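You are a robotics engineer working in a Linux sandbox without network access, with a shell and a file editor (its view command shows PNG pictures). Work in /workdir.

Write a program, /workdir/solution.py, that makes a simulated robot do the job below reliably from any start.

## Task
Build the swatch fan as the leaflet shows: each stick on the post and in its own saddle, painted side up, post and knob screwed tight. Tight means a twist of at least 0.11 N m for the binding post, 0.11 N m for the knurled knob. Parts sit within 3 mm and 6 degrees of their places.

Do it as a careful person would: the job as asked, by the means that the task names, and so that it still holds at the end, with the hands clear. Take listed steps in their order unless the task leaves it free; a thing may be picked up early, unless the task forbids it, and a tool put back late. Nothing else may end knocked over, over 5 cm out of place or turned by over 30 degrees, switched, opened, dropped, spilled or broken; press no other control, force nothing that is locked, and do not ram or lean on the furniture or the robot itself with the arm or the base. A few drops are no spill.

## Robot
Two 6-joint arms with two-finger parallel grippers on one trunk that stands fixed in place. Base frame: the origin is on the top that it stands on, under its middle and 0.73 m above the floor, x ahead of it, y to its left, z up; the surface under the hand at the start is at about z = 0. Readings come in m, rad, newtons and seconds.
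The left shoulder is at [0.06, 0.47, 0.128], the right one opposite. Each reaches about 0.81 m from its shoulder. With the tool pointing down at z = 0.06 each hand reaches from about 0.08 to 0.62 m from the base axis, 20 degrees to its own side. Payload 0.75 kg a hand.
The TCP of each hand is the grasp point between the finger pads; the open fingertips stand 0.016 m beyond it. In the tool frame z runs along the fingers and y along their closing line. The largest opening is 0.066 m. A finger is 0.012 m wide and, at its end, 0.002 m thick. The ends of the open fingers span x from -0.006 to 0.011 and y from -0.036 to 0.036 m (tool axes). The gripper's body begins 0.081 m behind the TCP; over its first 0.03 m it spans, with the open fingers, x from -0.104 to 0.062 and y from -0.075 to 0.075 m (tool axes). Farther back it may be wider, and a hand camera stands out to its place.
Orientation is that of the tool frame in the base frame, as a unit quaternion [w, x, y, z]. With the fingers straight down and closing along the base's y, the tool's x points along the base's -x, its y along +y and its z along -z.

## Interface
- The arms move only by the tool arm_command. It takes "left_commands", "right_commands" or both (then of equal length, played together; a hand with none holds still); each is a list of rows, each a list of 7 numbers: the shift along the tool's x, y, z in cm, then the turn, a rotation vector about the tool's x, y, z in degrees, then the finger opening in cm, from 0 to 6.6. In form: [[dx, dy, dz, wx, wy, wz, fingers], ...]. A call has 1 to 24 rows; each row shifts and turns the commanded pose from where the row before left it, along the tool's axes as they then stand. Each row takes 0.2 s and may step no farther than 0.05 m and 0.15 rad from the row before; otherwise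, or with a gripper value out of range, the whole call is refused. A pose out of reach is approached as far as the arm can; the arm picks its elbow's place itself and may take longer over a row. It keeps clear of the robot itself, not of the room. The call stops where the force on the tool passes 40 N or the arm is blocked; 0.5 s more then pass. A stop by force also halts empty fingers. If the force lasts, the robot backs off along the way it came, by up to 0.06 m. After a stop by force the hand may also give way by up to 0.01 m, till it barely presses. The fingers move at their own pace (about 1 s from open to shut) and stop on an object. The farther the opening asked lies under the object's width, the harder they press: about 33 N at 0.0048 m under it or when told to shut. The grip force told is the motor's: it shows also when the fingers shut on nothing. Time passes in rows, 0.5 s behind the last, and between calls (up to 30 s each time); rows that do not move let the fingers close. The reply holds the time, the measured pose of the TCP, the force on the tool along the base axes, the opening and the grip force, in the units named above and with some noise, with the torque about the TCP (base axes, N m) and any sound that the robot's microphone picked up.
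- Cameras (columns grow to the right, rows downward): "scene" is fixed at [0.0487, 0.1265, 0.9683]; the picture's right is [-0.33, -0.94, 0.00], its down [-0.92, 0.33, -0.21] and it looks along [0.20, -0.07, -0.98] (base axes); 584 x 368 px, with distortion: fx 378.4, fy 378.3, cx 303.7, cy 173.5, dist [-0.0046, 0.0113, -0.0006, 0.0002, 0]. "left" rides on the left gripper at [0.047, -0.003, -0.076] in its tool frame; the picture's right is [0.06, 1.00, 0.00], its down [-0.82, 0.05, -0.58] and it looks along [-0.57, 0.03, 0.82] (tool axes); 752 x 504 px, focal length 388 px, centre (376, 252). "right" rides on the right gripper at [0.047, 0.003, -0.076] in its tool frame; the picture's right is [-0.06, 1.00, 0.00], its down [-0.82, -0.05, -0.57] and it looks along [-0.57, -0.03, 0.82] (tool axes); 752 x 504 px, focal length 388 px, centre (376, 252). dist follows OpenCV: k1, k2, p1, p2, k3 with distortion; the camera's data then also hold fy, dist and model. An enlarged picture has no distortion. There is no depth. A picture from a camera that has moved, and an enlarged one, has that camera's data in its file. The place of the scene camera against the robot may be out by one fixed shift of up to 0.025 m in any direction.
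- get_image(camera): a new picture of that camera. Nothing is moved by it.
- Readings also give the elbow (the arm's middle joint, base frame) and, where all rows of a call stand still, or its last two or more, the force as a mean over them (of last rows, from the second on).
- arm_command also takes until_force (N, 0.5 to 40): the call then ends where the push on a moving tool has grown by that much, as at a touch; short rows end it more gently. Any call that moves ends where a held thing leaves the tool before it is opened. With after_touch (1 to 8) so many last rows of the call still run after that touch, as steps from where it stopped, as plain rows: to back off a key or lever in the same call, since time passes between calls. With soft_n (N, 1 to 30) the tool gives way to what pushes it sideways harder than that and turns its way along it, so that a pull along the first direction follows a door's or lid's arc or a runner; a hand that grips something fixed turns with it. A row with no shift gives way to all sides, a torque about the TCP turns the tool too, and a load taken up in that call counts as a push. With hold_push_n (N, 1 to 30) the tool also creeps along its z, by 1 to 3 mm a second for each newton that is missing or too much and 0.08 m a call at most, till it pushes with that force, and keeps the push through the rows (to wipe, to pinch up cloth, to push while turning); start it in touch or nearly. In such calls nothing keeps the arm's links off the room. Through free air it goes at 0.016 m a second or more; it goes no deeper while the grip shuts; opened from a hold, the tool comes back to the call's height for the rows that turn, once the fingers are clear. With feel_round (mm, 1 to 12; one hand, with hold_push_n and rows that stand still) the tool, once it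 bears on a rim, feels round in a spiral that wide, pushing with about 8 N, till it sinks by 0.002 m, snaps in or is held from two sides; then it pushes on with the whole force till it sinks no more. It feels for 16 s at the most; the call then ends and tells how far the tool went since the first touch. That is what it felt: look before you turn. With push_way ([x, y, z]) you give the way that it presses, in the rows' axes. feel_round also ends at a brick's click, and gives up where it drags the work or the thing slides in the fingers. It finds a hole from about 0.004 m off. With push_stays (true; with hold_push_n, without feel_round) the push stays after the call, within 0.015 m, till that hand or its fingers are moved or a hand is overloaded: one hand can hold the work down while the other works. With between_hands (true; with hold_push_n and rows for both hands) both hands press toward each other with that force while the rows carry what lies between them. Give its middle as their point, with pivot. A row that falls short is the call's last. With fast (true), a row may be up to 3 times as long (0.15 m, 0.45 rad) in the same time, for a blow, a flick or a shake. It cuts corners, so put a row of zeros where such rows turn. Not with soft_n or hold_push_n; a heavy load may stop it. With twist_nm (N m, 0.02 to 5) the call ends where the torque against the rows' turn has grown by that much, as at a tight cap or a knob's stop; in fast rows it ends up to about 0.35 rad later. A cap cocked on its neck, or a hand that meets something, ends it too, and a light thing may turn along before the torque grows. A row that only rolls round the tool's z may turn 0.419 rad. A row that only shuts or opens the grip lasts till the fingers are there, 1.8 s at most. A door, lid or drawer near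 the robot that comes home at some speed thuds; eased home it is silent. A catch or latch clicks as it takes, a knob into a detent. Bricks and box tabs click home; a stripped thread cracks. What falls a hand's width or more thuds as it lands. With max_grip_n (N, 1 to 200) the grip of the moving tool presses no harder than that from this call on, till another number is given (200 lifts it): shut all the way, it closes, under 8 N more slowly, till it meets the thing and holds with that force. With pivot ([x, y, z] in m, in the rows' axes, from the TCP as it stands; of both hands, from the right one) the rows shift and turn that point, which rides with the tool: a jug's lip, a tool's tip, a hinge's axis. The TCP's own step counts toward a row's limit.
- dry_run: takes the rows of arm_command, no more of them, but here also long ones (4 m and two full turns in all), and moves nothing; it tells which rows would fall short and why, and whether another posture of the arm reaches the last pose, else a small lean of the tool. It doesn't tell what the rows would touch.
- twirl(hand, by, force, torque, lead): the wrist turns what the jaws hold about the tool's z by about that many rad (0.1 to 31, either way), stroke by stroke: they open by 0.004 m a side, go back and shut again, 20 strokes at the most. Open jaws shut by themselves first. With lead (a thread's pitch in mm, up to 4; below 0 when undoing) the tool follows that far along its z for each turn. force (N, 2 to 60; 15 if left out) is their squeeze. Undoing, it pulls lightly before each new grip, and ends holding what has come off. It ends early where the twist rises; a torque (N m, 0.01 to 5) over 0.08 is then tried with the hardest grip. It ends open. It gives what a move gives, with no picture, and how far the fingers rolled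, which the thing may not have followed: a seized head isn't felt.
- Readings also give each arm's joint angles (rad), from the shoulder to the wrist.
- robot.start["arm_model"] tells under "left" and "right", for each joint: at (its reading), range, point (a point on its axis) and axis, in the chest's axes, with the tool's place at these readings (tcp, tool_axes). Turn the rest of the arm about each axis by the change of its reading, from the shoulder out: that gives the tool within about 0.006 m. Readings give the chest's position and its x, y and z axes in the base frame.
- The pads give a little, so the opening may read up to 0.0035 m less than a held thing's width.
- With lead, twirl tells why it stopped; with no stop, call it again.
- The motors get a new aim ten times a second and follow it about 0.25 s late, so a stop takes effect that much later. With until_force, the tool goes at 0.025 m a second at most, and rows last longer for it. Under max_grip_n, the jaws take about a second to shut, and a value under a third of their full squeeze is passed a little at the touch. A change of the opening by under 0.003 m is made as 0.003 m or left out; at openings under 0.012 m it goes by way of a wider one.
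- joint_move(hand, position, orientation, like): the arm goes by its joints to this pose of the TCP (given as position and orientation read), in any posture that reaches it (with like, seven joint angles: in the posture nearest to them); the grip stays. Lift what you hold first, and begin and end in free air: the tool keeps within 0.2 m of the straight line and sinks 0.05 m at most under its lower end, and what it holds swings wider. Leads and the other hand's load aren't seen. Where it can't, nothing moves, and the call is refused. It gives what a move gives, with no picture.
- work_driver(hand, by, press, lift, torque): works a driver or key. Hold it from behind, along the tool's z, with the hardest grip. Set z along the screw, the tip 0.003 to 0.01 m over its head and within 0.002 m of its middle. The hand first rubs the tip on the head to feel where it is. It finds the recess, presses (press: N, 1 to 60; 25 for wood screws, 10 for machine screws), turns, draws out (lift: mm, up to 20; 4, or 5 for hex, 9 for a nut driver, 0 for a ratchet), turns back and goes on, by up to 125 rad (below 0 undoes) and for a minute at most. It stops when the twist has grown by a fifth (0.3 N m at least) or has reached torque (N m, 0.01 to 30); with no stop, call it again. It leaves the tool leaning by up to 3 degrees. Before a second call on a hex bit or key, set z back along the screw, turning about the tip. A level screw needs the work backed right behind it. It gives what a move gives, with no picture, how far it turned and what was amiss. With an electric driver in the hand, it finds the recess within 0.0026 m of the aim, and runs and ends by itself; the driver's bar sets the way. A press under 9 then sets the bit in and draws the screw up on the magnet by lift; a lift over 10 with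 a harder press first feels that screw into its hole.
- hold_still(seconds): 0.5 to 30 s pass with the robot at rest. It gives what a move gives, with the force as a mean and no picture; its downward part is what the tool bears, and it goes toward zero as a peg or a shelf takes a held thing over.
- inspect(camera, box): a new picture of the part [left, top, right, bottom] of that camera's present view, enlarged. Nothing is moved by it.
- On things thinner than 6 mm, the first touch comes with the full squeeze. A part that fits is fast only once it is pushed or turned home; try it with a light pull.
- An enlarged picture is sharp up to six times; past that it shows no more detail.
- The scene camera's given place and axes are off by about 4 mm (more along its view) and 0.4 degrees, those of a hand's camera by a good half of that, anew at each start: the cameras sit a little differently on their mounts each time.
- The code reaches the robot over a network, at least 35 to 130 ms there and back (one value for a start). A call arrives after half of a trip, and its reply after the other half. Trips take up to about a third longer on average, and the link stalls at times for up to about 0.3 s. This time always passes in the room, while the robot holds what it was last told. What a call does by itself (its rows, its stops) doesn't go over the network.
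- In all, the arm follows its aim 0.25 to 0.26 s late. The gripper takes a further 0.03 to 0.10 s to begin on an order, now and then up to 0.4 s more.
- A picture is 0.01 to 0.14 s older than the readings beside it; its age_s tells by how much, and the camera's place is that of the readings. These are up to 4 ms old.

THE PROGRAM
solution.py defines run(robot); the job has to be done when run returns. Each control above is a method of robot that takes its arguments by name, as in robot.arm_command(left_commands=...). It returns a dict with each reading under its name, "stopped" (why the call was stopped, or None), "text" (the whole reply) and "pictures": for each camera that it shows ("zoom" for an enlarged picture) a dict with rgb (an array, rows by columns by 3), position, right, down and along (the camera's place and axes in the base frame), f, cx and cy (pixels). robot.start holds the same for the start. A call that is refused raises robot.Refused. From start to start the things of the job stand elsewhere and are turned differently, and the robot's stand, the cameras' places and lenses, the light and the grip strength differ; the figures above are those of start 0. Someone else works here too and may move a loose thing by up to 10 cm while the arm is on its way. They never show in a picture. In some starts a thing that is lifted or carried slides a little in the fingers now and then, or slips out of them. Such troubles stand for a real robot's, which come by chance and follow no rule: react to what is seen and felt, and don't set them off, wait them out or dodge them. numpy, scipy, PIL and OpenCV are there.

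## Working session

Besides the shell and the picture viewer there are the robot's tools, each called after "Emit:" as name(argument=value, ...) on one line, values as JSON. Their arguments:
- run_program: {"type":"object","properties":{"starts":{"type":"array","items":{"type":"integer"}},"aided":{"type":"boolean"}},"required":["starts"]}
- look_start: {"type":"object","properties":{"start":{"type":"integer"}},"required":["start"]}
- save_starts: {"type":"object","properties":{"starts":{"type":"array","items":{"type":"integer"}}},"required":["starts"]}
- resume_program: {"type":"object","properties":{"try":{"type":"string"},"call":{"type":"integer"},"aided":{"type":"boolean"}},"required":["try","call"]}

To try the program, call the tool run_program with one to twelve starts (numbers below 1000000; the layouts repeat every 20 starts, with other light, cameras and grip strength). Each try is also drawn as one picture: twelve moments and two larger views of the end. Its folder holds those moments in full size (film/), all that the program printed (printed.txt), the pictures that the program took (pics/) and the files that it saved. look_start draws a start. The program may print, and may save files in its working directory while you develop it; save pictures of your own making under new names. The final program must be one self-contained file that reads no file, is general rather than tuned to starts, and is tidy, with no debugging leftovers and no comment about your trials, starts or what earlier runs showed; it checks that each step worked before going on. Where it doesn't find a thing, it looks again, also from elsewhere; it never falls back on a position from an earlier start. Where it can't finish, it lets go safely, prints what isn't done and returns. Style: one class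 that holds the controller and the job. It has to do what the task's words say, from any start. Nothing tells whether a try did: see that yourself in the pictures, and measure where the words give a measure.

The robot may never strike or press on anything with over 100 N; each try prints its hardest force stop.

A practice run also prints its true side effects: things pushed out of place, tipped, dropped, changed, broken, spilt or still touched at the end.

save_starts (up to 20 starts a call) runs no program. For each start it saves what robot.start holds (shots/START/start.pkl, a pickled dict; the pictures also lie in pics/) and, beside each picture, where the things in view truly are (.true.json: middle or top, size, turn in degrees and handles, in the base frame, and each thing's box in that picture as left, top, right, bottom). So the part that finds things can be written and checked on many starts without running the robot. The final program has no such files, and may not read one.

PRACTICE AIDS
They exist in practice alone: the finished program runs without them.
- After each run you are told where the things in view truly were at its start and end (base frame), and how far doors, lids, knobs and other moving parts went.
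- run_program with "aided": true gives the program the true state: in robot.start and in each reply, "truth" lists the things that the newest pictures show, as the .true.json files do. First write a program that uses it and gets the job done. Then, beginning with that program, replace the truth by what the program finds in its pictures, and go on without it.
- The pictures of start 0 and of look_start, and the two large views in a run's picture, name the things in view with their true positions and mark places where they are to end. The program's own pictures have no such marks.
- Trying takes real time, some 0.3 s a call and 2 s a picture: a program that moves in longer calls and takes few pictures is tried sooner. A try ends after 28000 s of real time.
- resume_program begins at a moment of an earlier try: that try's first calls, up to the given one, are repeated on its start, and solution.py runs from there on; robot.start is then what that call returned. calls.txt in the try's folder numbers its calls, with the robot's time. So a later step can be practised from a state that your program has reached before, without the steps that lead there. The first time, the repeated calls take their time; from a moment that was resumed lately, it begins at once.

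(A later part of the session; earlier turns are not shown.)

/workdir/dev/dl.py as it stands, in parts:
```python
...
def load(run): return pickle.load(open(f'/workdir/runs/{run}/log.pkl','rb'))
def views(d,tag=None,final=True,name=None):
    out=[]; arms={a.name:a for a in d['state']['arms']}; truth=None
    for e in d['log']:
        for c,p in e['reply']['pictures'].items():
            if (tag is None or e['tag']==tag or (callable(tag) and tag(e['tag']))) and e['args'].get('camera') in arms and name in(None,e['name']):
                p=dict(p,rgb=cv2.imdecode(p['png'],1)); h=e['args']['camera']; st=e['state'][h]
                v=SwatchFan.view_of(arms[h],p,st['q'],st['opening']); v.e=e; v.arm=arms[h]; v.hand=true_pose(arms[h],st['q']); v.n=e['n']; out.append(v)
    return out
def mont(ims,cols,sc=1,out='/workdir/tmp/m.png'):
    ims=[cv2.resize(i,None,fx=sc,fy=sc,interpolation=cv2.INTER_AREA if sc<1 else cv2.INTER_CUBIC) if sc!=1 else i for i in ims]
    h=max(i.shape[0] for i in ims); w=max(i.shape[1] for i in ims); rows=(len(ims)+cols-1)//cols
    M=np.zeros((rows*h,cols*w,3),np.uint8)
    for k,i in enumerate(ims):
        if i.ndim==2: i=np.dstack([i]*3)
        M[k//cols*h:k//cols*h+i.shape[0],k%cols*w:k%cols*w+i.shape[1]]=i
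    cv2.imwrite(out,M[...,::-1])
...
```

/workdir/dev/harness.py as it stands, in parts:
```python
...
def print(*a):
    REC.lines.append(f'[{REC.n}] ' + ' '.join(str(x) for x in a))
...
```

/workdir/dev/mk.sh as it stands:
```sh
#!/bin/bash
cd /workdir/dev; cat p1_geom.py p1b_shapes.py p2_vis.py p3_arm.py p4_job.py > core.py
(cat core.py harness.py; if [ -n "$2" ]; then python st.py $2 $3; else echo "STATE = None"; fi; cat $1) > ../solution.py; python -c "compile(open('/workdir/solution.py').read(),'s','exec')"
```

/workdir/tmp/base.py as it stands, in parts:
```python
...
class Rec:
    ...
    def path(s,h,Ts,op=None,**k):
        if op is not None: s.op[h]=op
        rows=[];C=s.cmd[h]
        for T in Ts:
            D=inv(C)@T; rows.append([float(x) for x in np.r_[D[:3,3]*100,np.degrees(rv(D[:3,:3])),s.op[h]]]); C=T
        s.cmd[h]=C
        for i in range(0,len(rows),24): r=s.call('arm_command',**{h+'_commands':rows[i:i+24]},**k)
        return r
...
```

```bash
cd /workdir/dev && cat p2_vis.py p3_arm.py
```

```text
# ------------------------------------------------------------------ fitting shapes to pictures

def make_view(picture, camera, blocked):
    """A picture with its camera's pose; blocked are outlines (base frame) that hide part of it."""
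    rgb = picture["rgb"]
    view = SimpleNamespace(rgb=rgb, camera=camera, focal=picture["f"],
                           centre=np.array([picture["cx"], picture["cy"]]) - 0.5,
                           smooth=cv2.GaussianBlur(rgb.astype(np.float32) + 25, (0, 0), 0.7))
    mask = np.zeros(rgb.shape[:2], np.uint8)
    for outline in blocked:
        cv2.fillPoly(mask, [np.round(project(view, outline)).astype(np.int32)], 1)
    view.free = cv2.dilate(mask, np.ones((9, 9), np.uint8)) == 0
    view.free[:3] = view.free[-3:] = view.free[:, :3] = view.free[:, -3:] = False
    return view


def project(view, points):
    local = (np.asarray(points) - view.camera[:3, 3]) @ view.camera[:3, :3]
    return local[..., :2] / np.maximum(local[..., 2:], 0.005) * view.focal + view.centre


def in_sight(view, pixels):
    height, width = view.free.shape
    return view.free[np.clip(pixels[..., 1], 0, height - 1).astype(int),
                     np.clip(pixels[..., 0], 0, width - 1).astype(int)]


def lookup(image, pixels):
    return cv2.remap(image, pixels.astype(np.float32), None, cv2.INTER_LINEAR,
                     borderMode=cv2.BORDER_REPLICATE)


def hidden(points, eye, shape):
    """Which points have a solid of the shape between them and the eye."""
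    out = np.zeros(len(points), bool)
    for part in shape:
        planes = part.planes @ inverse(part.frame)
        near = points @ planes[:, :3].T + planes[:, 3] + 0.02 * MM
        far = planes[:, :3] @ eye + planes[:, 3] + 0.02 * MM
        maybe = np.flatnonzero(~((near > 0) & (far > 0)).any(1) & ~out)
        near = near[maybe]
        crossing = near / (near - far + 1e-12)
        enter = np.where(near > 0, crossing, 0).max(1)
        leave = np.where(far > 0, crossing, 1).min(1)
        out[maybe] = (leave - enter) * norm(points[maybe] - eye) > 0.1 * MM
    return out


def along_lines(ends, spacing):
    """Points spread along these line pieces, and the lines' directions there."""
    span = ends[:, 1] - ends[:, 0]
    length = norm(span)
    marks = np.arange(spacing / 2, length.sum(), spacing)
    piece = np.searchsorted(np.cumsum(length), marks)
    share = 1 - (np.cumsum(length)[piece] - marks) / length[piece]
    return ends[piece, 0] + span[piece] * share[:, None], span[piece] / length[piece, None]


def visible_edges(shape, eye, spacing, screens=()):
    """Points on the shape's outline and creases that can be seen from the eye."""
    ends = []
    for part in shape:
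        facing = part.sides @ np.r_[apply(inverse(part.frame), eye), 1] > 0
        ends.append(apply(part.frame, part.ends[(facing[:, 0] != facing[:, 1]) | (part.sharp & facing.any(1))]))
    points, ways = along_lines(np.concatenate(ends), spacing)
    seen = ~hidden(points, eye, [*shape, *screens])
    return points[seen], ways[seen]


def edges_in_picture(view, T, edges):
    """The edge points that fall in the free part of the picture, their pixels and directions."""
    points, ways = edges
    pixels = project(view, apply(T, points))
    along = project(view, apply(T, points + MM * ways)) - pixels
    distance = norm(apply(T, points) - view.camera[:3, 3])
    keep = in_sight(view, pixels) & (norm(along) > 0.25 * MM * view.focal / distance)
    return points[keep], pixels[keep], along[keep] / norm(along[keep])[:, None]


def contrast_steps(view, pixels, along, reach):
    """Where the picture changes across each edge point, within reach, and how clearly (0 to 1)."""
    across = along @ [[0, 1], [-1, 0]]
    offsets = np.arange(-reach - 1.5, reach + 2, 0.5)
    lines = pixels[:, None] + offsets[:, None] * across[:, None]
    profile = sum(lookup(view.smooth, lines + side * along[:, None]) for side in (-1.5, 0, 1.5))
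    slope = norm(profile[:, 2:] - profile[:, :-2])
    before, here, after = slope[:, :-2], slope[:, 1:-1], slope[:, 2:]
    peak = (here > before) & (here >= after)
    fine = np.where(peak, 0.25 * (before - after) / np.minimum(before - 2 * here + after, -1e-9), 0)
    clearness = np.clip((here / norm(profile[:, 2:-2]) - 0.015) / 0.08, 0, 1)
    return across, offsets[2:-2] + fine, clearness * peak


def fit_edges(view, T, edges, expected, spread, widths):
    """Move T till the edges lie on the picture's, for each width of the search in turn.

    spread says how far the pose may be from the expected one along and about its own axes."""
    stiffness = np.diag(1 / np.square(spread))
    result = SimpleNamespace(T=T, score=0.0, count=0, doubt=np.array(spread, float))
    for width in widths:
        points, pixels, along = edges_in_picture(view, result.T, edges)
        if len(points) < 8:
            return SimpleNamespace(T=T, score=0.0, count=0, doubt=np.array(spread, float))
        across, offsets, clearness = contrast_steps(view, pixels, along, int(2.5 * width + 2))
        slopes = np.stack([((project(view, apply(nudged(result.T, 1e-5 * axis), points)) - pixels) * across).sum(1)
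                           for axis in np.eye(6)], 1) / 1e-5
        off, step = local_step(expected, result.T), np.zeros(6)
        shape_error = 0.25 * MM * view.focal / norm(apply(result.T, points.mean(0)) - view.camera[:3, 3])
        variance = 5 * width ** 2 + len(points) / 10 * shape_error ** 2
        for _ in range(6):
            share = clearness * np.exp(-0.5 * ((offsets - (slopes @ step)[:, None]) / width) ** 2)
            total = share.sum(1)
            trust = total / (total + 0.3)
            weighted = slopes.T * (trust / variance)
            system = weighted @ slopes + stiffness
            step = np.linalg.solve(system, weighted @ ((share * offsets).sum(1) / (total + 1e-9)) - stiffness @ off)
        result = SimpleNamespace(T=nudged(result.T, step), score=trust.mean(), count=len(points),
                                 doubt=np.sqrt(np.diag(np.linalg.inv(system))))
    return result


def edge_field(image, blur, full=0.04):
    """Each pixel's edge direction, as the cosine and sine of twice its angle, times its clearness."""
    image = cv2.GaussianBlur(np.log(image), (0, 0), blur)
    dx, dy = (cv2.Sobel(image, cv2.CV_32F, *order) * (blur / 8) for order in ((1, 0), (0, 1)))
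    cosine, sine = (dy * dy - dx * dx).mean(2), (-2 * dx * dy).mean(2)
    size = np.sqrt(np.hypot(cosine, sine)) + 1e-6
    return np.dstack([cosine, sine]) * (np.clip(size / full, 0, 1) / size ** 2)[..., None]


def doubled(along):
    return np.c_[along[:, 0] ** 2 - along[:, 1] ** 2, 2 * along[:, 0] * along[:, 1]]


def slide_into_place(view, T, edges, reach, level):
    """T shifted by up to reach pixels to where its edges match best; level keeps its height."""
    points, pixels, along = edges_in_picture(view, T, edges)
    if len(points) < 8:
        return T
    stride = max(1, int(np.ceil(reach / 20)))
    field = edge_field(view.smooth, 0.6 * stride + 0.4) * view.free[..., None]
    pad = 20 * stride + 1
    field = np.pad(field, ((pad, pad), (pad, pad), (0, 0)))
    half = int(reach // stride) * stride
    match = sum(np.maximum(field[v - half:v + half + 1:stride, u - half:u + half + 1:stride] @ way, 0)
                for (u, v), way in zip(np.round(pixels).astype(int) + pad, doubled(along)))
    row, column = np.unravel_index(match.argmax(), match.shape)
    middle = apply(T, points.mean(0))
    ray = view.camera[:3, :3] @ np.r_[(project(view, middle) + np.array([column, row]) * stride - half
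                                       - view.centre) / view.focal, 1]
    sight = middle - view.camera[:3, 3]
    if level:
        return pose(ray * sight[2] / ray[2] - sight) @ T
    eye = pose(view.camera[:3, 3])
    return eye @ pose(turn=cross(sight / norm(sight), ray / norm(ray))) @ inverse(eye) @ T


def fit_shape(view, shape, expected, spread, off_by=3 * MM, screens=(), level=True):
    """Find the shape's pose in the picture, up to off_by from where it is expected."""
    per_pixel = norm(expected[:3, 3] - view.camera[:3, 3]) / view.focal

    def edges_at(T, spacing):
        back = inverse(T)
        return visible_edges(shape, apply(back, view.camera[:3, 3]), spacing * per_pixel, placed(screens, back))

    T, edges = expected, edges_at(expected, 6)
    reach = off_by / per_pixel
    if reach > 7:
        T = slide_into_place(view, T, edges, reach, level)
    widths = [w for w in (9, 6, 4, 2.5) if w <= max(2.5, reach / (2 if level else 4))]
    T = fit_edges(view, T, edges, expected, spread, widths[-2:] if level else widths).T
    return fit_edges(view, T, edges_at(T, 4), expected, spread, (1.5, 1.0, 0.7))


def hunt_shape(view, shape, guess):
    """Fit the shape where the camera's own pose is in doubt, by trying tilts round the guess."""
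    def attempt(T):
        return fit_shape(view, shape, T, [30 * MM] * 3 + [10 * DEG] * 3, 20 * MM, level=False)

    best = attempt(guess)
    for _ in range(4):
        other = max((attempt(nudged(best.T, np.r_[0, 0, 0, 6 * DEG * axis])) for axis in [*np.eye(3), *-np.eye(3)]),
                    key=lambda fit: fit.score)
        if other.score < best.score + 0.01:
            break
        best = other
    return best


def top_view(view, height, scale, slant=50 * DEG):
    """The picture spread out on the level plane at this height, and that image's first corner."""
    eye = view.camera[:3, 3]
    steps = np.arange(-1, 1, scale / ((eye[2] - height) * np.tan(slant))) * (eye[2] - height) * np.tan(slant)
    x, y = np.meshgrid(eye[0] + steps, eye[1] + steps)
    pixels = project(view, np.dstack([x, y, np.full_like(x, height)]))
    blur = 0.4 * scale * view.focal / (eye[2] - height)
    image = lookup(cv2.GaussianBlur(view.smooth, (0, 0), blur), pixels)
    valid = in_sight(view, pixels) & (np.hypot(x - eye[0], y - eye[1]) < steps[-1])
    return image, valid, np.array([x[0, 0], y[0, 0]])


def scan(view, shape, height, scale, yaws, count):
    """The best matches (score, x, y, yaw) of the shape's plan anywhere in the picture."""
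    image, valid, corner = top_view(view, height, scale)
    field = edge_field(image, 0.8) * cv2.erode(valid.astype(np.uint8), np.ones((3, 3)))[..., None]
    channels = [np.ascontiguousarray(field[..., k]) for k in (0, 1)]
    points, ways = visible_edges(shape, np.array([0, 0, 50.0]), scale / 2)
    flat = abs(ways[:, 2]) < 0.7
    points, ways = points[flat], ways[flat] / norm(ways[flat, :2])[:, None]
    half = int(norm(points[:, :2]).max() / scale) + 2
    scores = []
    for yaw in yaws:
        cells = np.round(apply(at(yaw=yaw), points)[:, :2] / scale).astype(int) + half
        kernel = np.zeros((2 * half + 1, 2 * half + 1, 2), np.float32)
        np.add.at(kernel, (cells[:, 1], cells[:, 0]), doubled(apply(at(yaw=yaw), ways)) / len(cells))
        scores.append(sum(cv2.filter2D(channel, -1, kernel[..., k].copy(), borderType=cv2.BORDER_CONSTANT)
                          for k, channel in enumerate(channels)))
    best, which = np.max(scores, 0), np.argmax(scores, 0)
    apart = 2 * int(10 * MM / scale) + 1
    rows, columns = np.nonzero((best == cv2.dilate(best, np.ones((apart, apart)))) & (best > 0.1))
    return sorted(((best[r, c], *(corner + scale * np.array([c, r])), yaws[which[r, c]])
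                   for r, c in zip(rows, columns)), reverse=True)[:count]


# ------------------------------------------------------------------ the arms

JOINTS = [0, 1, 3, 4, 5, 6]                                    # the third reading is no joint
FRICTION = 1e-3 * np.array([5, 0.3, 1, 2, 1.2, 5.6])           # rad that a joint trails its aim,
LOAD_FRICTION = 1e-3 * np.array([0, 1.6, 1.85, 0, 0, 0])       # and so much more for each N m on it
SOFTNESS = 1e-3 * np.array([0, 2.75, 2.7, 10, 6.3, 0])         # rad that it gives for each N m
# How large the faults of the readings may be: each joint's zero and its bending under weight,
# the place of the arm's foot, and the place of the tool on the wrist.
FAULT_SIZES = np.r_[[0.04] * 6, 1e-6, [0.01] * 4, 1e-6, [3 * MM] * 3, [0.008] * 3, [2 * MM] * 3, [0.008] * 3]


def make_arm(name, start):
    model, picture = start["arm_model"][name], start["pictures"][name]
    chest = from_axes(start["chest position"], start["chest axes"])
    axes = np.array(model["axis"])[JOINTS] @ chest[:3, :3].T
    tool = chest @ from_axes(model["tcp"], model["tool_axes"])
    camera = from_axes(picture["position"], [picture[k] for k in ("right", "down", "along")])
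    zero = np.array(model["at"])[JOINTS]
    return SimpleNamespace(name=name, side=1 if name == "left" else -1, zero=zero, tool=tool,
                           axes=axes / norm(axes)[:, None], points=apply(chest, model["point"])[JOINTS],
                           limits=np.array(model["range"])[JOINTS], mount=inverse(tool) @ camera,
                           faults=np.zeros(len(FAULT_SIZES)), q=zero, aim=zero, jaws=OPEN, opening=OPEN, squeeze=0.0)


def chain(arm, q):
    """The tool's pose as the robot reckons it, its Jacobian, and gravity's torque at each joint."""
    T, axes, points = np.eye(4), np.zeros((6, 3)), np.zeros((6, 3))
    for k in range(6):
        axes[k], points[k] = T[:3, :3] @ arm.axes[k], apply(T, arm.points[k])
        joint = pose(turn=arm.axes[k] * (q[k] - arm.zero[k]))
        joint[:3, 3] = arm.points[k] - joint[:3, :3] @ arm.points[k]
        T = T @ joint
    T = T @ arm.tool
    centres = np.array([(points[1] + 2 * points[2]) / 3, (points[2] + points[4]) / 2, apply(T, (-0.01, 0, -0.11))])
    borne = np.array([0.8, 0.75, 0.85]) * (np.arange(6)[:, None] <= [1, 2, 5])
    moments = borne @ centres - borne.sum(1)[:, None] * points
    torque = 9.81 * (axes[:, 1] * moments[:, 0] - axes[:, 0] * moments[:, 1])
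    return T, np.vstack([cross(axes, T[:3, 3] - points).T, axes.T]), torque


def true_pose(arm, q, faults=None):
    """Where the tool really is when the joints read q."""
    zero, bend, foot, wrist = np.split(arm.faults if faults is None else faults, 4)
    return nudged(nudged(np.eye(4), foot) @ chain(arm, q + zero + bend * chain(arm, q)[2])[0], wrist)


def posture_for(arm, T, near=None):
    """The joint readings that put the tool at T, or None where the arm cannot do that with ease."""
    q = near
    if q is None:
        def bearing(v):
            return np.arctan2(v[1], v[0])
        swing = bearing(T[:3, 3] - 0.2 * T[:3, 2] - arm.points[0]) - bearing(arm.points[4] - arm.points[0])
        q = np.array([arm.zero[0] + arm.axes[0, 2] * wrapped(swing), 0.3, 1.3, 0, 1.5, 0])
        q[5] = (arm.axes[5] @ arm.tool[:3, 2]) * yaw_of(inverse(chain(arm, q)[0]) @ T)
    for _ in range(25):
        miss, jacobian = base_step(true_pose(arm, q), T), chain(arm, q)[1]
        if abs(miss).max() < 3e-5:
            q = np.r_[q[:5], wrapped(q[5])]
            inside = (q > arm.limits[:, 0] + 0.02).all() and (q < arm.limits[:, 1] - 0.02).all()
            return q if inside and q[2] > STRAIGHTEST_ELBOW else None
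        step = np.linalg.solve(jacobian.T @ jacobian + 1e-6 * np.eye(6), jacobian.T @ miss)
        q = q + step * min(1, 0.4 / abs(step).max())
    return None


def rows_between(arm, aims, pace):
    """Rows that take the command through these joint aims, at most pace metres at a time."""
    rows = []
    for first, last in zip(aims, aims[1:]):
        count = 1
        while True:
            poses = [chain(arm, q)[0] for q in np.linspace(first, last, count + 1)]
            steps = np.array([local_step(A, B) for A, B in zip(poses, poses[1:])])
            excess = max(norm(steps[:, :3]).max() / pace, norm(steps[:, 3:]).max() / 0.14)
            if excess <= 1:
                break
            count = int(np.ceil(count * excess))
        rows += [[*(step[:3] * 100), *(step[3:] / DEG), arm.jaws * 100] for step in steps]
    return [[float(number) for number in row] for row in rows]
```

```bash
cd /workdir/dev && cat p4_job.py harness.py st.py dl.py sh.py cl.py e3.py
```

```text
class SwatchFan:
    """Controls both arms and builds the fan."""

    def __init__(self, robot):
        self.robot = robot
        self.arms = [make_arm(name, robot.start) for name in ("left", "right")]
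        self.stand = None
        self.note(robot.start)

    # -------------------------------------------------------------- readings and moves

    def note(self, reply):
        """Take in a reply's readings; the fine reading of the pose sharpens those of the joints."""
        for arm in self.arms:
            q = np.array(reply[arm.name + "_joint angles"])[JOINTS]
            w, x, y, z = reply[arm.name + "_orientation"]
            read = pose(reply[arm.name + "_position"], Rotation.from_quat([x, y, z, w]).as_rotvec())
            T, jacobian, _ = chain(arm, q)
            weighted = jacobian.T * np.repeat([36, 1], 3)
            arm.q = q + np.linalg.solve(weighted @ jacobian + np.eye(6), weighted @ base_step(T, read))
            arm.hand = true_pose(arm, arm.q)
            arm.opening, arm.squeeze = reply[arm.name + "_opening"], reply[arm.name + "_finger_force"]
        return reply

    def send(self, arm, rows, **options):
        """Play the rows; tells why the robot stopped short of their end, or None."""
        for first in range(0, len(rows), 24):
            reply = self.note(self.robot.arm_command(**{arm.name + "_commands": rows[first:first + 24]}, **options))
            if reply["stopped"]:
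                arm.aim = self.aim_for(arm, arm.q)
                return reply["stopped"]
        return None

    @staticmethod
    def aim_for(arm, q, way=0):
        """The joint aim that brings the arm to rest at q when its joints come from this way."""
        torque = chain(arm, q)[2]
        return q + (FRICTION + LOAD_FRICTION * abs(torque)) * way - SOFTNESS * torque

    def reset_aim(self, arm):
        """Tell the robot outright what it should aim at, so that rows start from a known pose."""
        arm.aim = self.aim_for(arm, arm.q)
        T = chain(arm, arm.aim)[0]
        x, y, z, w = Rotation.from_matrix(T[:3, :3]).as_quat().tolist()
        self.note(self.robot.joint_move(hand=arm.name, position=T[:3, 3].tolist(), orientation=[w, x, y, z],
                                        like=np.insert(arm.q, 2, 0).tolist()))

    def drive(self, arm, postures, pace=0.04, **options):
        """Move the joints through these postures, making up for their friction and sag."""
        aims = [arm.aim] + [self.aim_for(arm, q, np.clip((q - before) / 0.002, -1, 1))
                            for before, q in zip([arm.q, *postures], postures)]
        arm.aim = aims[-1]
        return self.send(arm, rows_between(arm, aims, pace), **options)

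    def line(self, arm, T, pace=0.02, **options):
        """Move the tool to T along a straight line."""
        step, start = base_step(arm.hand, T), arm.hand
        count = int(max(norm(step[:3]) / 0.01, norm(step[3:]) / 0.1)) + 1
        postures = [arm.q]
        for share in np.arange(1, count + 1) / count:
            between = pose(start[:3, 3] + share * step[:3], share * step[3:]) @ pose(-start[:3, 3]) @ start
            postures.append(posture_for(arm, between, postures[-1]))
            if postures[-1] is None:
                raise RuntimeError(f"the {arm.name} arm cannot reach along a line")
        return self.drive(arm, postures[1:], pace, **options)

    def travel(self, arm, goal):
        """Go to this posture with the tool on a straight line, turning it as the joints allow."""
        start, end = arm.hand[:3, 3], true_pose(arm, goal)[:3, 3]
        count = int(norm(end - start) / 0.1 + abs(goal - arm.q).max() / 0.8) + 1
        postures = []
        for share in np.arange(1, count) / count:
            q = arm.q + share * (goal - arm.q)
            T = true_pose(arm, q)
            T[:3, 3] = start + share * (end - start)
            straightened = posture_for(arm, T, q)
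            postures.append(q if straightened is None or abs(straightened - q).max() > 1 else straightened)
        return self.drive(arm, postures + [goal])

    def settle(self, arm, T, within=0.6 * MM, tries=8):
        """Correct the tool's pose in small moves till it rests at T."""
        for _ in range(tries):
            miss = base_step(arm.hand, T)
            print('   settle', miss / np.repeat([MM, DEG], 3))
            if norm(miss[:3]) < within and norm(miss[3:]) < 0.6 * DEG:
                return True
            self.line(arm, T)
        return False

    def touch_down(self, arm, T, force=9):
        """Go down towards T till something stops the tool; tells how far above T that was."""
        for _ in range(4):
            before = arm.hand[2, 3]
            if not self.line(arm, T, pace=0.002, until_force=force):
                break
            self.reset_aim(arm)
            if before - arm.hand[2, 3] < 0.7 * MM:
                break
        return arm.hand[2, 3] - T[2, 3]

    def jaws(self, arm, opening, **options):
        arm.jaws = opening
        return self.send(arm, [[0] * 6 + [opening * 100]], **options)

    def look(self, arm):
        picture = self.robot.get_image(camera=arm.name)["pictures"][arm.name]
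        return self.view_of(arm, picture, arm.q, arm.opening)

    @staticmethod
    def view_of(arm, picture, q, opening):
        hand = true_pose(arm, q)
        view = make_view(picture, hand @ arm.mount, [apply(hand, o) for o in both_fingers(FINGER_OUTLINE, opening)])
        view.source = picture, q, opening
        return view

    def park(self, arm):
        self.travel(arm, posture_for(arm, hand_pose((0.25, 0.42 * arm.side, 0.3), 0)))

    # -------------------------------------------------------------- calibration

    def survey_poses(self, arm):
        """Poses high over the table from which the hand's camera sees it all between them."""
        plan = [(0.25, 0.16, -90), (0.2, 0.3, -90), (0.28, 0.04, -90), (0.16, 0.2, 0), (0.3, 0.24, 0),
                (0.2, 0.2, -150), (0.2, 0.14, 60)]
        poses = [hand_pose((x, y * arm.side, 0.3), yaw * DEG * arm.side, -20 * DEG) for x, y, yaw in plan]
        return [q for q in (posture_for(arm, T) for T in poses) if q is not None]

    def find_mount(self, arm, views):
        """Find where the camera really sits on the hand, from the fingers' edges in its pictures."""
        found = []
        for picture, _, opening in (view.source for view in views):
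            edges = along_lines(np.concatenate(both_fingers(FINGER_EDGES, opening)), 0.7 * MM)
            view = make_view(picture, np.eye(4), [])
            view.smooth = np.minimum(view.smooth, 1.05 * view.smooth.max())
            fit = fit_edges(view, inverse(arm.mount), edges, inverse(arm.mount), [2.5 * MM] * 3 + [0.15 * DEG] * 3,
                            (12, 8, 5, 3, 2, 1.5, 1, 0.7))
            found.append(local_step(arm.mount, inverse(fit.T)))
        arm.mount = nudged(arm.mount, np.median(found, 0))

    def learn_faults(self, sightings):
        """Fit both arms' faults and the stand's place to where the cameras have seen the stand."""
        size = len(FAULT_SIZES)

        def misses(x):
            out = [x[:-3]]
            for arm, q, seen in sightings:
                faults = FAULT_SIZES * x[:size] if arm is self.arms[0] else FAULT_SIZES * x[size:-3]
                miss = local_step(at(x[-3], x[-2], 0, x[-1]), true_pose(arm, q, faults) @ arm.mount @ seen)
                miss = miss / np.repeat([0.5 * MM, 0.15 * DEG], 3) / max(1, norm(seen[:3, 3]) / 0.2) ** 1.5
                out.append(miss / (1 + miss @ miss / 50) ** 0.25)
            return np.concatenate(out)

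        guess = np.r_[np.concatenate([arm.faults / FAULT_SIZES for arm in self.arms]),
                      self.stand[:2, 3], yaw_of(self.stand)]
        x = least_squares(misses, guess, x_scale=np.r_[np.ones(2 * size), 0.01, 0.01, 0.02], ftol=1e-3, max_nfev=12).x
        self.stand = at(x[-3], x[-2], 0, x[-1])
        for arm, faults in zip(self.arms, np.split(x[:-3], 2)):
            arm.faults = FAULT_SIZES * faults
            arm.hand = true_pose(arm, arm.q)

    def stand_poses(self, arm, count=9):
        """Postures, as unlike each other as can be, from which the camera looks at the stand."""
        middle = apply(self.stand, (0.03, 0, 0.02))
        choice = []
        for yaw, height, lean, roll in np.random.default_rng(0).uniform((-125, 0.13, -20, -12), (125, 0.19, 28, 12), (150, 4)):
            T = hand_pose((0, 0, height), yaw * DEG, lean * DEG) @ pose(turn=(roll * DEG, 0, 0))
            camera = T @ arm.mount
            sight = camera[:3, :3] @ (0, 0.08, 1)
            T[:3, 3] += middle - camera[:3, 3] - sight * (middle[2] - camera[2, 3]) / sight[2]
            hand = apply(T, [(0, 0, 0), (0, 0, -0.2)])
            if norm(hand[:, :2]).min() > 0.16 and hand[:, 0].max() < middle[0] + 0.06 and norm(T[:3, 3] - middle) < 0.26:
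                choice.append(posture_for(arm, T))
        choice = np.array([q for q in choice if q is not None]).reshape(-1, 6)
        chosen = [arm.q]
        for _ in range(min(count, len(choice))):
            unlike = norm((choice[:, None] - chosen) * [1, 1, 1, 2, 1, 0.6]).min(1)
            chosen.append(choice[unlike.argmax()])
        return sorted(chosen[1:], key=lambda q: q[5])

    def calibrate(self):
        """Survey the table, find the stand, and learn from it how far the arms' readings are out."""
        for arm in self.arms:
            self.reset_aim(arm)
            self.park(arm)
        sightings, self.survey = [], []
        for arm in self.arms:
            views = []
            for q in self.survey_poses(arm):
                self.travel(arm, q)
                views.append(self.look(arm))
            self.find_mount(arm, views)
            self.survey += [(arm, view.source) for view in views]
            for view in (self.view_of(arm, *view.source) for view in views):
                rough = [fit_shape(view, STAND, at(x, y, 0, yaw), [30 * MM] * 3 + [10 * DEG] * 3, 20 * MM, level=False)
                         for _, x, y, yaw in scan(view, STAND[:1], PLATE_TOP, 4 * MM, np.arange(0, 360, 6) * DEG, 4)]
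                fit = hunt_shape(view, STAND, max(rough, key=lambda fit: fit.score).T) if rough else None
                print('first', arm.name, [round(r.score, 2) for r in rough], fit.score, fit.count)
                if fit and fit.score > 0.45 and fit.count > 150:
                    break
            else:
                raise RuntimeError("the stand was not found")
            if self.stand is None:
                self.stand = at(*fit.T[:2, 3], 0, yaw_of(fit.T))
            sightings.append((arm, view.source[1], inverse(view.camera) @ fit.T))
            self.learn_faults(sightings)
            for k, q in enumerate(self.stand_poses(arm)):
                self.travel(arm, q)
                view = self.look(arm)
                fit = fit_shape(view, STAND, self.stand, [10 * MM] * 3 + [4 * DEG] * 3, 20 * MM, level=False)
                s0 = fit.score
                if fit.score < 0.55:
                    fit = hunt_shape(view, STAND, fit.T)
                print(arm.name, k, round(s0, 2), round(fit.score, 2), fit.count, (local_step(self.stand, fit.T) / np.repeat([MM, DEG], 3)).round(1))
                if fit.score > 0.45:
                    sightings.append((arm, arm.q, inverse(view.camera) @ fit.T))
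                    self.learn_faults(sightings)
            self.travel(arm, self.survey_poses(arm)[0])
            self.park(arm)
        self.sightings = sightings


# ======================= development harness =======================
import pickle, time, base64, zlib, traceback, builtins
np.set_printoptions(precision=2, suppress=True, linewidth=200)
class Rec:
    def __init__(s, robot):
        s.r = robot; s.start = robot.start; s.Refused = robot.Refused; s.log = []; s.tag = ''; s.truth = {}; s.job = None; s.n = 0
        s.last = robot.start; s.lines = []
    def __getattr__(s, name):
        def call(**k):
            r = getattr(s.r, name)(**k); s.n += 1
            e = {a: b for a, b in r.items() if a != 'pictures'}
            e['pictures'] = {c: dict(p, rgb=None, png=cv2.imencode('.png', p['rgb'])[1]) for c, p in r.get('pictures', {}).items()}
            if 'left_position' in r: s.last = r
            st = {a.name: dict(q=a.q, aim=a.aim, opening=a.opening, faults=a.faults, mount=a.mount) for a in s.job.arms} if s.job else None
            s.log.append(dict(name=name, args=k, reply=e, tag=s.tag, state=st, n=s.n))
            return r
        return call
    def save(s, **extra):
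        st = {a: b for a, b in s.start.items()}
        pickle.dump(dict(start=st, log=s.log, **extra), open('log.pkl', 'wb'))
        open('out.txt', 'w').write('\n'.join(s.lines))
REC = None
def print(*a):
    REC.lines.append(f'[{REC.n}] ' + ' '.join(str(x) for x in a))
def state_of(job):
    return {k: v for k, v in vars(job).items() if k not in ('robot', 'survey', 'sightings')}
def harness(robot, body, state=None):
    global REC
    REC = rec = Rec(robot); t = time.process_time(); rec.marks = {}
    if state is None: job = SwatchFan(rec)
    else:
        job = SwatchFan.__new__(SwatchFan); vars(job).update(pickle.loads(zlib.decompress(base64.b64decode(state)))); job.robot = rec
    rec.job = job
    try: body(job, rec)
    except Exception: builtins.print(traceback.format_exc()[-900:]); print(traceback.format_exc())
    finally:
        builtins.print('calls', rec.n, 'cpu', round(time.process_time() - t))
        rec.save(state=state_of(job), marks=rec.marks)
def zoom(job, arm, X, half):
    hand = true_pose(arm, arm.q); v = SimpleNamespace(camera=hand @ arm.mount, focal=387.9, centre=np.array([376, 252.]))
    u, w = project(v, X); hv = half * 504 / 752; u = np.clip(u, half, 752 - half); w = np.clip(w, hv, 504 - hv)
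    p = job.robot.inspect(camera=arm.name, box=[int(u - half), int(w - hv), int(u + half), int(w + hv)])['pictures']['zoom']
    return job.view_of(arm, p, arm.q, arm.opening)
def aim_at(arm, X, yaw, lean, dist, row=0.0, roll=0):
    T = hand_pose((0, 0, 0), yaw * DEG, lean * DEG) @ pose(turn=(roll * DEG, 0, 0)); C = T @ arm.mount
    s = C[:3, :3] @ (0, row, 1); T[:3, 3] += np.array(X) - C[:3, 3] - s / norm(s) * dist
    return T
"""st.py run [mark] -> prints STATE line"""
import sys,pickle,zlib,base64
d=pickle.load(open(f'/workdir/runs/{sys.argv[1]}/log.pkl','rb'))
if len(sys.argv)>2: n,s=d['marks'][sys.argv[2]]
else: n,s=len(d['log']),pickle.dumps(d['state'])
sys.stderr.write(f'call {n}\n')
print('STATE =',repr(base64.b64encode(zlib.compress(s)).decode()))
from core import *
import pickle,sys,time
np.set_printoptions(precision=2,suppress=True,linewidth=200)
U=np.repeat([MM,DEG],3)
def load(run): return pickle.load(open(f'/workdir/runs/{run}/log.pkl','rb'))
def views(d,tag=None,final=True,name=None):
    out=[]; arms={a.name:a for a in d['state']['arms']}; truth=None
    for e in d['log']:
        for c,p in e['reply']['pictures'].items():
            if (tag is None or e['tag']==tag or (callable(tag) and tag(e['tag']))) and e['args'].get('camera') in arms and name in(None,e['name']):
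                p=dict(p,rgb=cv2.imdecode(p['png'],1)); h=e['args']['camera']; st=e['state'][h]
                v=SwatchFan.view_of(arms[h],p,st['q'],st['opening']); v.e=e; v.arm=arms[h]; v.hand=true_pose(arms[h],st['q']); v.n=e['n']; out.append(v)
    return out
def mont(ims,cols,sc=1,out='/workdir/tmp/m.png'):
    ims=[cv2.resize(i,None,fx=sc,fy=sc,interpolation=cv2.INTER_AREA if sc<1 else cv2.INTER_CUBIC) if sc!=1 else i for i in ims]
    h=max(i.shape[0] for i in ims); w=max(i.shape[1] for i in ims); rows=(len(ims)+cols-1)//cols
    M=np.zeros((rows*h,cols*w,3),np.uint8)
    for k,i in enumerate(ims):
        if i.ndim==2: i=np.dstack([i]*3)
        M[k//cols*h:k//cols*h+i.shape[0],k%cols*w:k%cols*w+i.shape[1]]=i
    cv2.imwrite(out,M[...,::-1])
def draw(v,items,sc=1,gamma=1,crop=None,text=None):
    im=cv2.resize((255*(v.rgb/255.)**gamma).astype(np.uint8),None,fx=sc,fy=sc,interpolation=cv2.INTER_CUBIC); allp=[]
    for (shape,T),col in zip(items,[(255,0,0),(0,200,0),(0,80,255),(255,0,255)]*9):
        pp=norm(T[:3,3]-v.camera[:3,3])/v.focal
        P=apply(T,visible_edges(shape,apply(inverse(T),v.camera[:3,3]),pp*3/sc)[0]); uv=project(v,P); uv=uv[in_sight(v,uv)]; uv=((uv+.5)*sc).astype(int); im[uv[:,1],uv[:,0]]=col; allp.append(uv)
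    if crop:
        uv=allp[0] if len(allp[0]) else np.array([[376,252]]); c=(uv.min(0)+uv.max(0))//2; w,h=crop; x=int(np.clip(c[0]-w//2,0,max(0,im.shape[1]-w))); y=int(np.clip(c[1]-h//2,0,max(0,im.shape[0]-h))); im=im[y:y+h,x:x+w].copy()
    if text: cv2.putText(im,str(text),(4,14),0,.5,(255,0,0),1)
    return im
def truth(d):
    out={}
    for t in d['start'].get('truth',[]): out.setdefault(t['name'],[]).append(t)
    return out
# sh.py run cols scale [tags] : contact sheet of the hand pictures
from dl import *
d=load(sys.argv[1]); tags=sys.argv[4].split(',') if len(sys.argv)>4 and sys.argv[4]!='-' else None
V=[v for v in views(d) if tags is None or v.e['tag'] in tags or str(v.n) in tags]
box=eval(sys.argv[5]) if len(sys.argv)>5 else (0,0,752,504)
ims=[]
for v in V:
    im=v.rgb[box[1]:box[3],box[0]:box[2]].copy(); cv2.putText(im,f"{v.n} {v.e['tag']}",(4,22),0,.7,(255,0,0),2); ims.append(im)
mont(ims,int(sys.argv[2]),float(sys.argv[3]))
from dl import *
d=load(sys.argv[1]); a,b=int(sys.argv[2]),int(sys.argv[3])
for e in d['log'][a-1:b]:
    r=e['reply']
    if 'time' not in r: continue
    h=e['args'].get('hand') or ('left' if 'left_commands' in e['args'] else 'right')
    o={k:v for k,v in e['args'].items() if 'commands' not in k and k not in('hand','like','position','orientation')}; n=len(e['args'].get(h+'_commands',[]))
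    print(e['n'],e['name'][:5],h[0],n,o,r['time'],(np.array(r[h+'_position'])*1e3).round(1),r[h+'_ft_force'],r[h+'_opening'],r[h+'_finger_force'],r['stopped'],[l for l in r['text'].split('\n') if not l.startswith(('left','right','time','chest','truth'))][:3])
def body(job, rec):
    L,R=job.arms; W=job.stand@inverse(at(0.245,0.065)); arm=L; U=np.repeat([MM,DEG],3)
    P=W@at(.14,.286,0,-18*DEG)@at(-0.034,-0.003)@LYING
    yaw=yaw_of(P@inverse(LYING)); G=0.050
    def tips(P,z): 
        g=apply(P,(0,0,G)); return hand_pose((g[0],g[1],z),yaw_of(P@inverse(LYING)))@inverse(FINGERTIP)
    def tz(): return round((arm.hand@FINGERTIP)[2,3]*1e3,1)
    job.travel(arm,posture_for(arm,tips(P,0.13))); job.line(arm,at(-0.012)@tips(P,0.06)); job.jaws(arm,OPEN)
    rec.tag='lying'; v=job.look(arm); f=fit_shape(v,POST,at(z=.003)@P,[3*MM,4*MM,4*MM,4*DEG,.5*DEG,.1*DEG],5*MM); print('post',f.score,local_step(P,f.T)/U); P=f.T
    job.jaws(arm,0.022)
    job.line(arm,tips(P,0.014)); job.settle(arm,tips(P,0.012),1.5*MM)
    print(job.touch_down(arm,tips(P,-0.001)),tz(),rec.last['left_ft_force']); z=tz()*MM
    job.line(arm,tips(P,z+0.0008)); print(tz(),rec.last['left_ft_force'])
    rec.tag='grip'; job.look(arm)
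    print(job.jaws(arm,0.0,max_grip_n=4),arm.opening,arm.squeeze); job.look(arm); rec.marks['grip']=(72+rec.n,pickle.dumps(state_of(job)))
    T0=arm.hand.copy(); u=at(yaw=yaw)[:3,0]
    for a in (25,50,75,90):
        T=pose(-u*0.045*(1-np.cos(a*DEG))+[0,0,0.05*np.sin(a*DEG)+(0.02 if a==90 else 0)])@T0
        print(a,job.line(arm,T),arm.opening,arm.squeeze); job.look(arm)
    rec.tag='light'
    for n in (2,1):
        print(n,job.send(arm,[[0]*6+[0.0]]*5,max_grip_n=n),arm.opening,arm.squeeze); job.look(arm)
    print(job.send(arm,[[0,0,-.8,0,0,0,0.0],[0,0,.8,0,0,0,0.0]]*3),arm.opening,arm.squeeze); job.look(arm)
def run(robot): harness(robot, body, STATE)
```

View /workdir/start0/pics/000_scene.png

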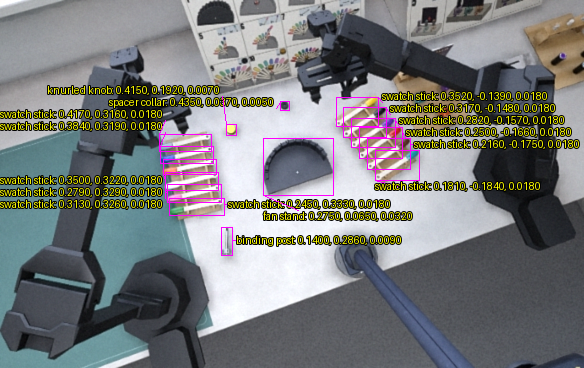

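```bash
cd /workdir && ls . runs shots tmp | head -150; python - <<'E'
import json
t=json.load(open('/workdir/shots/0/pics/000_scene.true.json')) if __import__('os').path.exists('/workdir/shots/0/pics/000_scene.true.json') else None
print(json.dumps(t)[:5000])
E
```

```text
.:
dev
pics
runs
shots
solution.py
start0
tmp

runs:
002_start1
003_start0
004_start0
005_start0
006_start0
006_start1
007_start0
008_start0
009_start0
009_start1
009_start8
010_start0
010_start8
011_start0
012_start0
013_start0
014_start1
014_start2
014_start3
014_start4
014_start5
014_start6
015_start0
016_start0

shots:
0
1
10
11
12
13
14
15
16
17
18
19
2
3
4
5
6
7
8
9

tmp:
base.py
f1.py
f10.py
f2.py
f3.py
f4.py
f5.py
f6.py
f7.py
f8.py
f9.py
far.pkl
fing.pkl
lg.py
m.png
m2.png
m3.png
mont.py
sheet.py
sheet0.png
sheet18.png
sheet9.png
stand.pkl
stand2.pkl
v1.py
v2.py
vis.py
{"time_s": 0.0, "things": [{"name": "swatch stick", "centre": [0.25, -0.166, 0.018], "size": [0.136, 0.017, 0.005], "yaw": -74.0, "tilt": 0, "foot_top_z": [0.015, 0.02], "box": [359, 127, 402, 158]}, {"name": "swatch stick", "centre": [0.35, 0.322, 0.018], "size": [0.136, 0.017, 0.005], "yaw": 83.0, "tilt": 0, "foot_top_z": [0.015, 0.02], "box": [163, 159, 216, 174]}, {"name": "swatch stick", "centre": [0.352, -0.139, 0.018], "size": [0.136, 0.017, 0.005], "yaw": -74.0, "tilt": 0, "foot_top_z": [0.015, 0.02], "box": [336, 97, 378, 126]}, {"name": "swatch stick", "centre": [0.245, 0.333, 0.018], "size": [0.136, 0.017, 0.005], "yaw": 83.0, "tilt": 0, "foot_top_z": [0.015, 0.02], "box": [169, 198, 224, 215]}, {"name": "swatch stick", "centre": [0.181, -0.184, 0.018], "size": [0.136, 0.017, 0.005], "yaw": -76.0, "tilt": 0, "foot_top_z": [0.015, 0.02], "box": [375, 150, 419, 180]}, {"name": "swatch stick", "centre": [0.384, 0.319, 0.018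], "size": [0.136, 0.017, 0.005], "yaw": 84.0, "tilt": 0, "foot_top_z": [0.015, 0.02], "box": [160, 146, 213, 163]}, {"name": "swatch stick", "centre": [0.282, -0.157, 0.018], "size": [0.136, 0.017, 0.005], "yaw": -76.0, "tilt": 0, "foot_top_z": [0.015, 0.02], "box": [351, 118, 395, 147]}, {"name": "swatch stick", "centre": [0.279, 0.329, 0.018], "size": [0.136, 0.017, 0.005], "yaw": 84.0, "tilt": 0, "foot_top_z": [0.015, 0.02], "box": [167, 184, 221, 202]}, {"name": "swatch stick", "centre": [0.216, -0.175, 0.018], "size": [0.136, 0.017, 0.005], "yaw": -75.0, "tilt": 0, "foot_top_z": [0.015, 0.02], "box": [367, 138, 410, 169]}, {"name": "swatch stick", "centre": [0.417, 0.316, 0.018], "size": [0.136, 0.017, 0.005], "yaw": 85.0, "tilt": 0, "foot_top_z": [0.015, 0.02], "box": [159, 134, 211, 151]}, {"name": "swatch stick", "centre": [0.313, 0.326, 0.018], "size": [0.136, 0.017, 0.005], "yaw": 85.0, "tilt": 0, "foot_top_z": [0.015, 0.02], "box": [165, 172, 218, 190]}, {"name": "swatch stick", "centre": [0.317, -0.148, 0.018], "size": [0.136, 0.017, 0.005], "yaw": -75.0, "tilt": 0, "foot_top_z": [0.015, 0.02], "box": [343, 107, 386, 137]}, {"name": "spacer collar", "centre": [0.435, 0.037, 0.005], "size": [0.022, 0.022, 0.009], "yaw": -106.0, "tilt": 0, "foot_top_z": [0.0, 0.009], "box": [280, 101, 289, 110]}, {"name": "binding post", "centre": [0.14, 0.286, 0.009], "size": [0.025, 0.025, 0.068], "yaw": 63.0, "tilt": 100, "foot_top_z": [-0.015, 0.032], "box": [221, 227, 232, 255]}, {"name": "knurled knob", "centre": [0.415, 0.192, 0.007], "size": [0.026, 0.026, 0.014], "yaw": 21.0, "tilt": 0, "foot_top_z": [0.0, 0.014], "box": [226, 124, 236, 135]}, {"name": "fan stand", "centre": [0.275, 0.065, 0.032], "size": [0.176, 0.116, 0.064], "yaw": -90.0, "tilt": 0, "foot_top_z": [0.0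, 0.064], "box": [263, 138, 333, 195]}]}
```

```bash
cd /workdir && python - <<'E'
import json,glob,numpy as np
for s in range(20):
    T={}
    for f in glob.glob(f'shots/{s}/pics/*.true.json'):
        for t in json.load(open(f))['things']:
            T.setdefault(t['name'],{})[tuple(t['centre'])]=t
    g=lambda n:(list(T[n].values())[0] if n in T else None)
    st=g('fan stand'); S=np.array(list(T['swatch stick']))
    L=S[S[:,1]>st['centre'][1]]; R=S[S[:,1]<st['centre'][1]]
    ly=np.mean([t['yaw'] for k,t in T['swatch stick'].items() if k[1]>st['centre'][1]]); ry=np.mean([t['yaw'] for k,t in T['swatch stick'].items() if k[1]<st['centre'][1]])
    p=lambda t:'--' if t is None else '%.3f,%.3f'%tuple(t['centre'][:2])
    print(s,'stand',p(st),st['yaw'],'| L',len(L),L[:,:2].mean(0).round(3),round(ly),'R',len(R),R[:,:2].mean(0).round(3),round(ry),'| post',p(g('binding post')),'collar',p(g('spacer collar')),'knob',p(g('knurled knob')),[n for n in T if n not in('fan stand','swatch stick','binding post','spacer collar','knurled knob')])
E
```

```text
0 stand 0.275,0.065 -90.0 | L 6 [0.331 0.324] 84 R 6 [ 0.266 -0.162] -75 | post 0.140,0.286 collar 0.435,0.037 knob 0.415,0.192 []
1 stand 0.275,-0.035 -90.0 | L 6 [0.227 0.171] 74 R 6 [ 0.252 -0.277] -90 | post 0.143,-0.064 collar 0.093,-0.017 knob 0.141,-0.152 []Traceback (most recent call last):
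  File "<stdin>", line 9, in <module>
TypeError: 'NoneType' object is not subscriptable
```

```bash
cd /workdir/dev && python - <<'E'
from dl import *
d=load('014_start3'); V=views(d)
print([ (v.n,v.arm.name) for v in V])
sv=[v for v in V if v.hand[2,3]>0.27]
mont([v.rgb for v in sv],3,0.6)
E
```

```text
[(6, 'left'), (8, 'left'), (10, 'left'), (12, 'left'), (14, 'left'), (17, 'left'), (19, 'left'), (21, 'left'), (23, 'left'), (25, 'left'), (27, 'left'), (29, 'left'), (31, 'left'), (33, 'left'), (35, 'left'), (40, 'right'), (42, 'right'), (44, 'right'), (46, 'right'), (48, 'right'), (51, 'right'), (53, 'right'), (55, 'right'), (57, 'right'), (59, 'right'), (61, 'right'), (63, 'right'), (65, 'right'), (67, 'right'), (69, 'right')]
```

View /workdir/tmp/m.png

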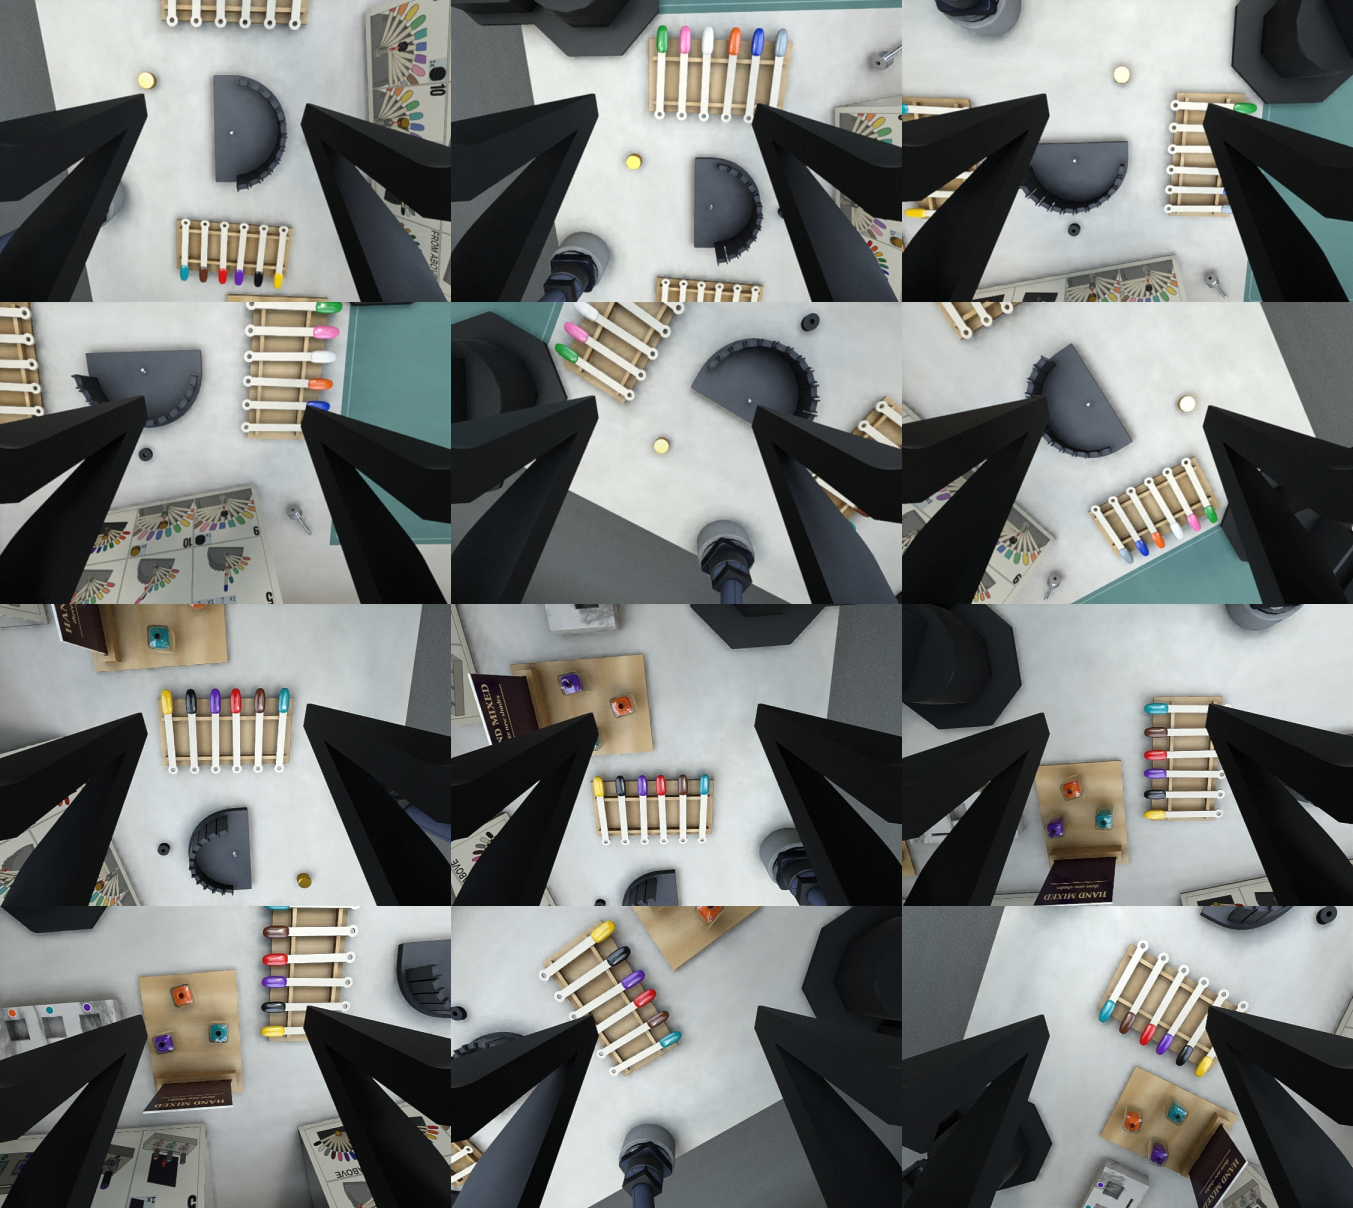

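```bash
cd /workdir/dev && cat e1.py e4.py; ./mk.sh e1.py
```

```text
def body(job, rec):
    job.calibrate()
    print('stand', job.stand[:3,3]*1e3, yaw_of(job.stand)/DEG)
    for a in job.arms: print(a.name, a.faults*1e3, a.mount[:3,3]*1e3)
    for arm,q,seen in job.sightings: print(arm.name, local_step(job.stand, true_pose(arm,q)@arm.mount@seen)/np.repeat([MM,DEG],3))
def run(robot): harness(robot, body)
def body(job, rec):
    job.calibrate(); rec.marks['cal']=(rec.n,pickle.dumps(state_of(job)))
    rng=np.random.default_rng(int(job.stand[0,3]*1e6)%1000); rec.tag='small'
    for arm in job.arms:
        n=0
        while n<3:
            T=hand_pose((rng.uniform(.15,.35),arm.side*rng.uniform(-.1,.33),.13),rng.uniform(-1.5,1.5),rng.uniform(0,.3)); q=posture_for(arm,T)
            if q is None: continue
            n+=1; job.travel(arm,q)
            for k in range(8):
                X=pose(rng.normal(0,1.5*MM,3))@T
                if posture_for(arm,X,arm.q) is not None: job.line(arm,X)
        job.park(arm)
def run(robot): harness(robot, body)
```

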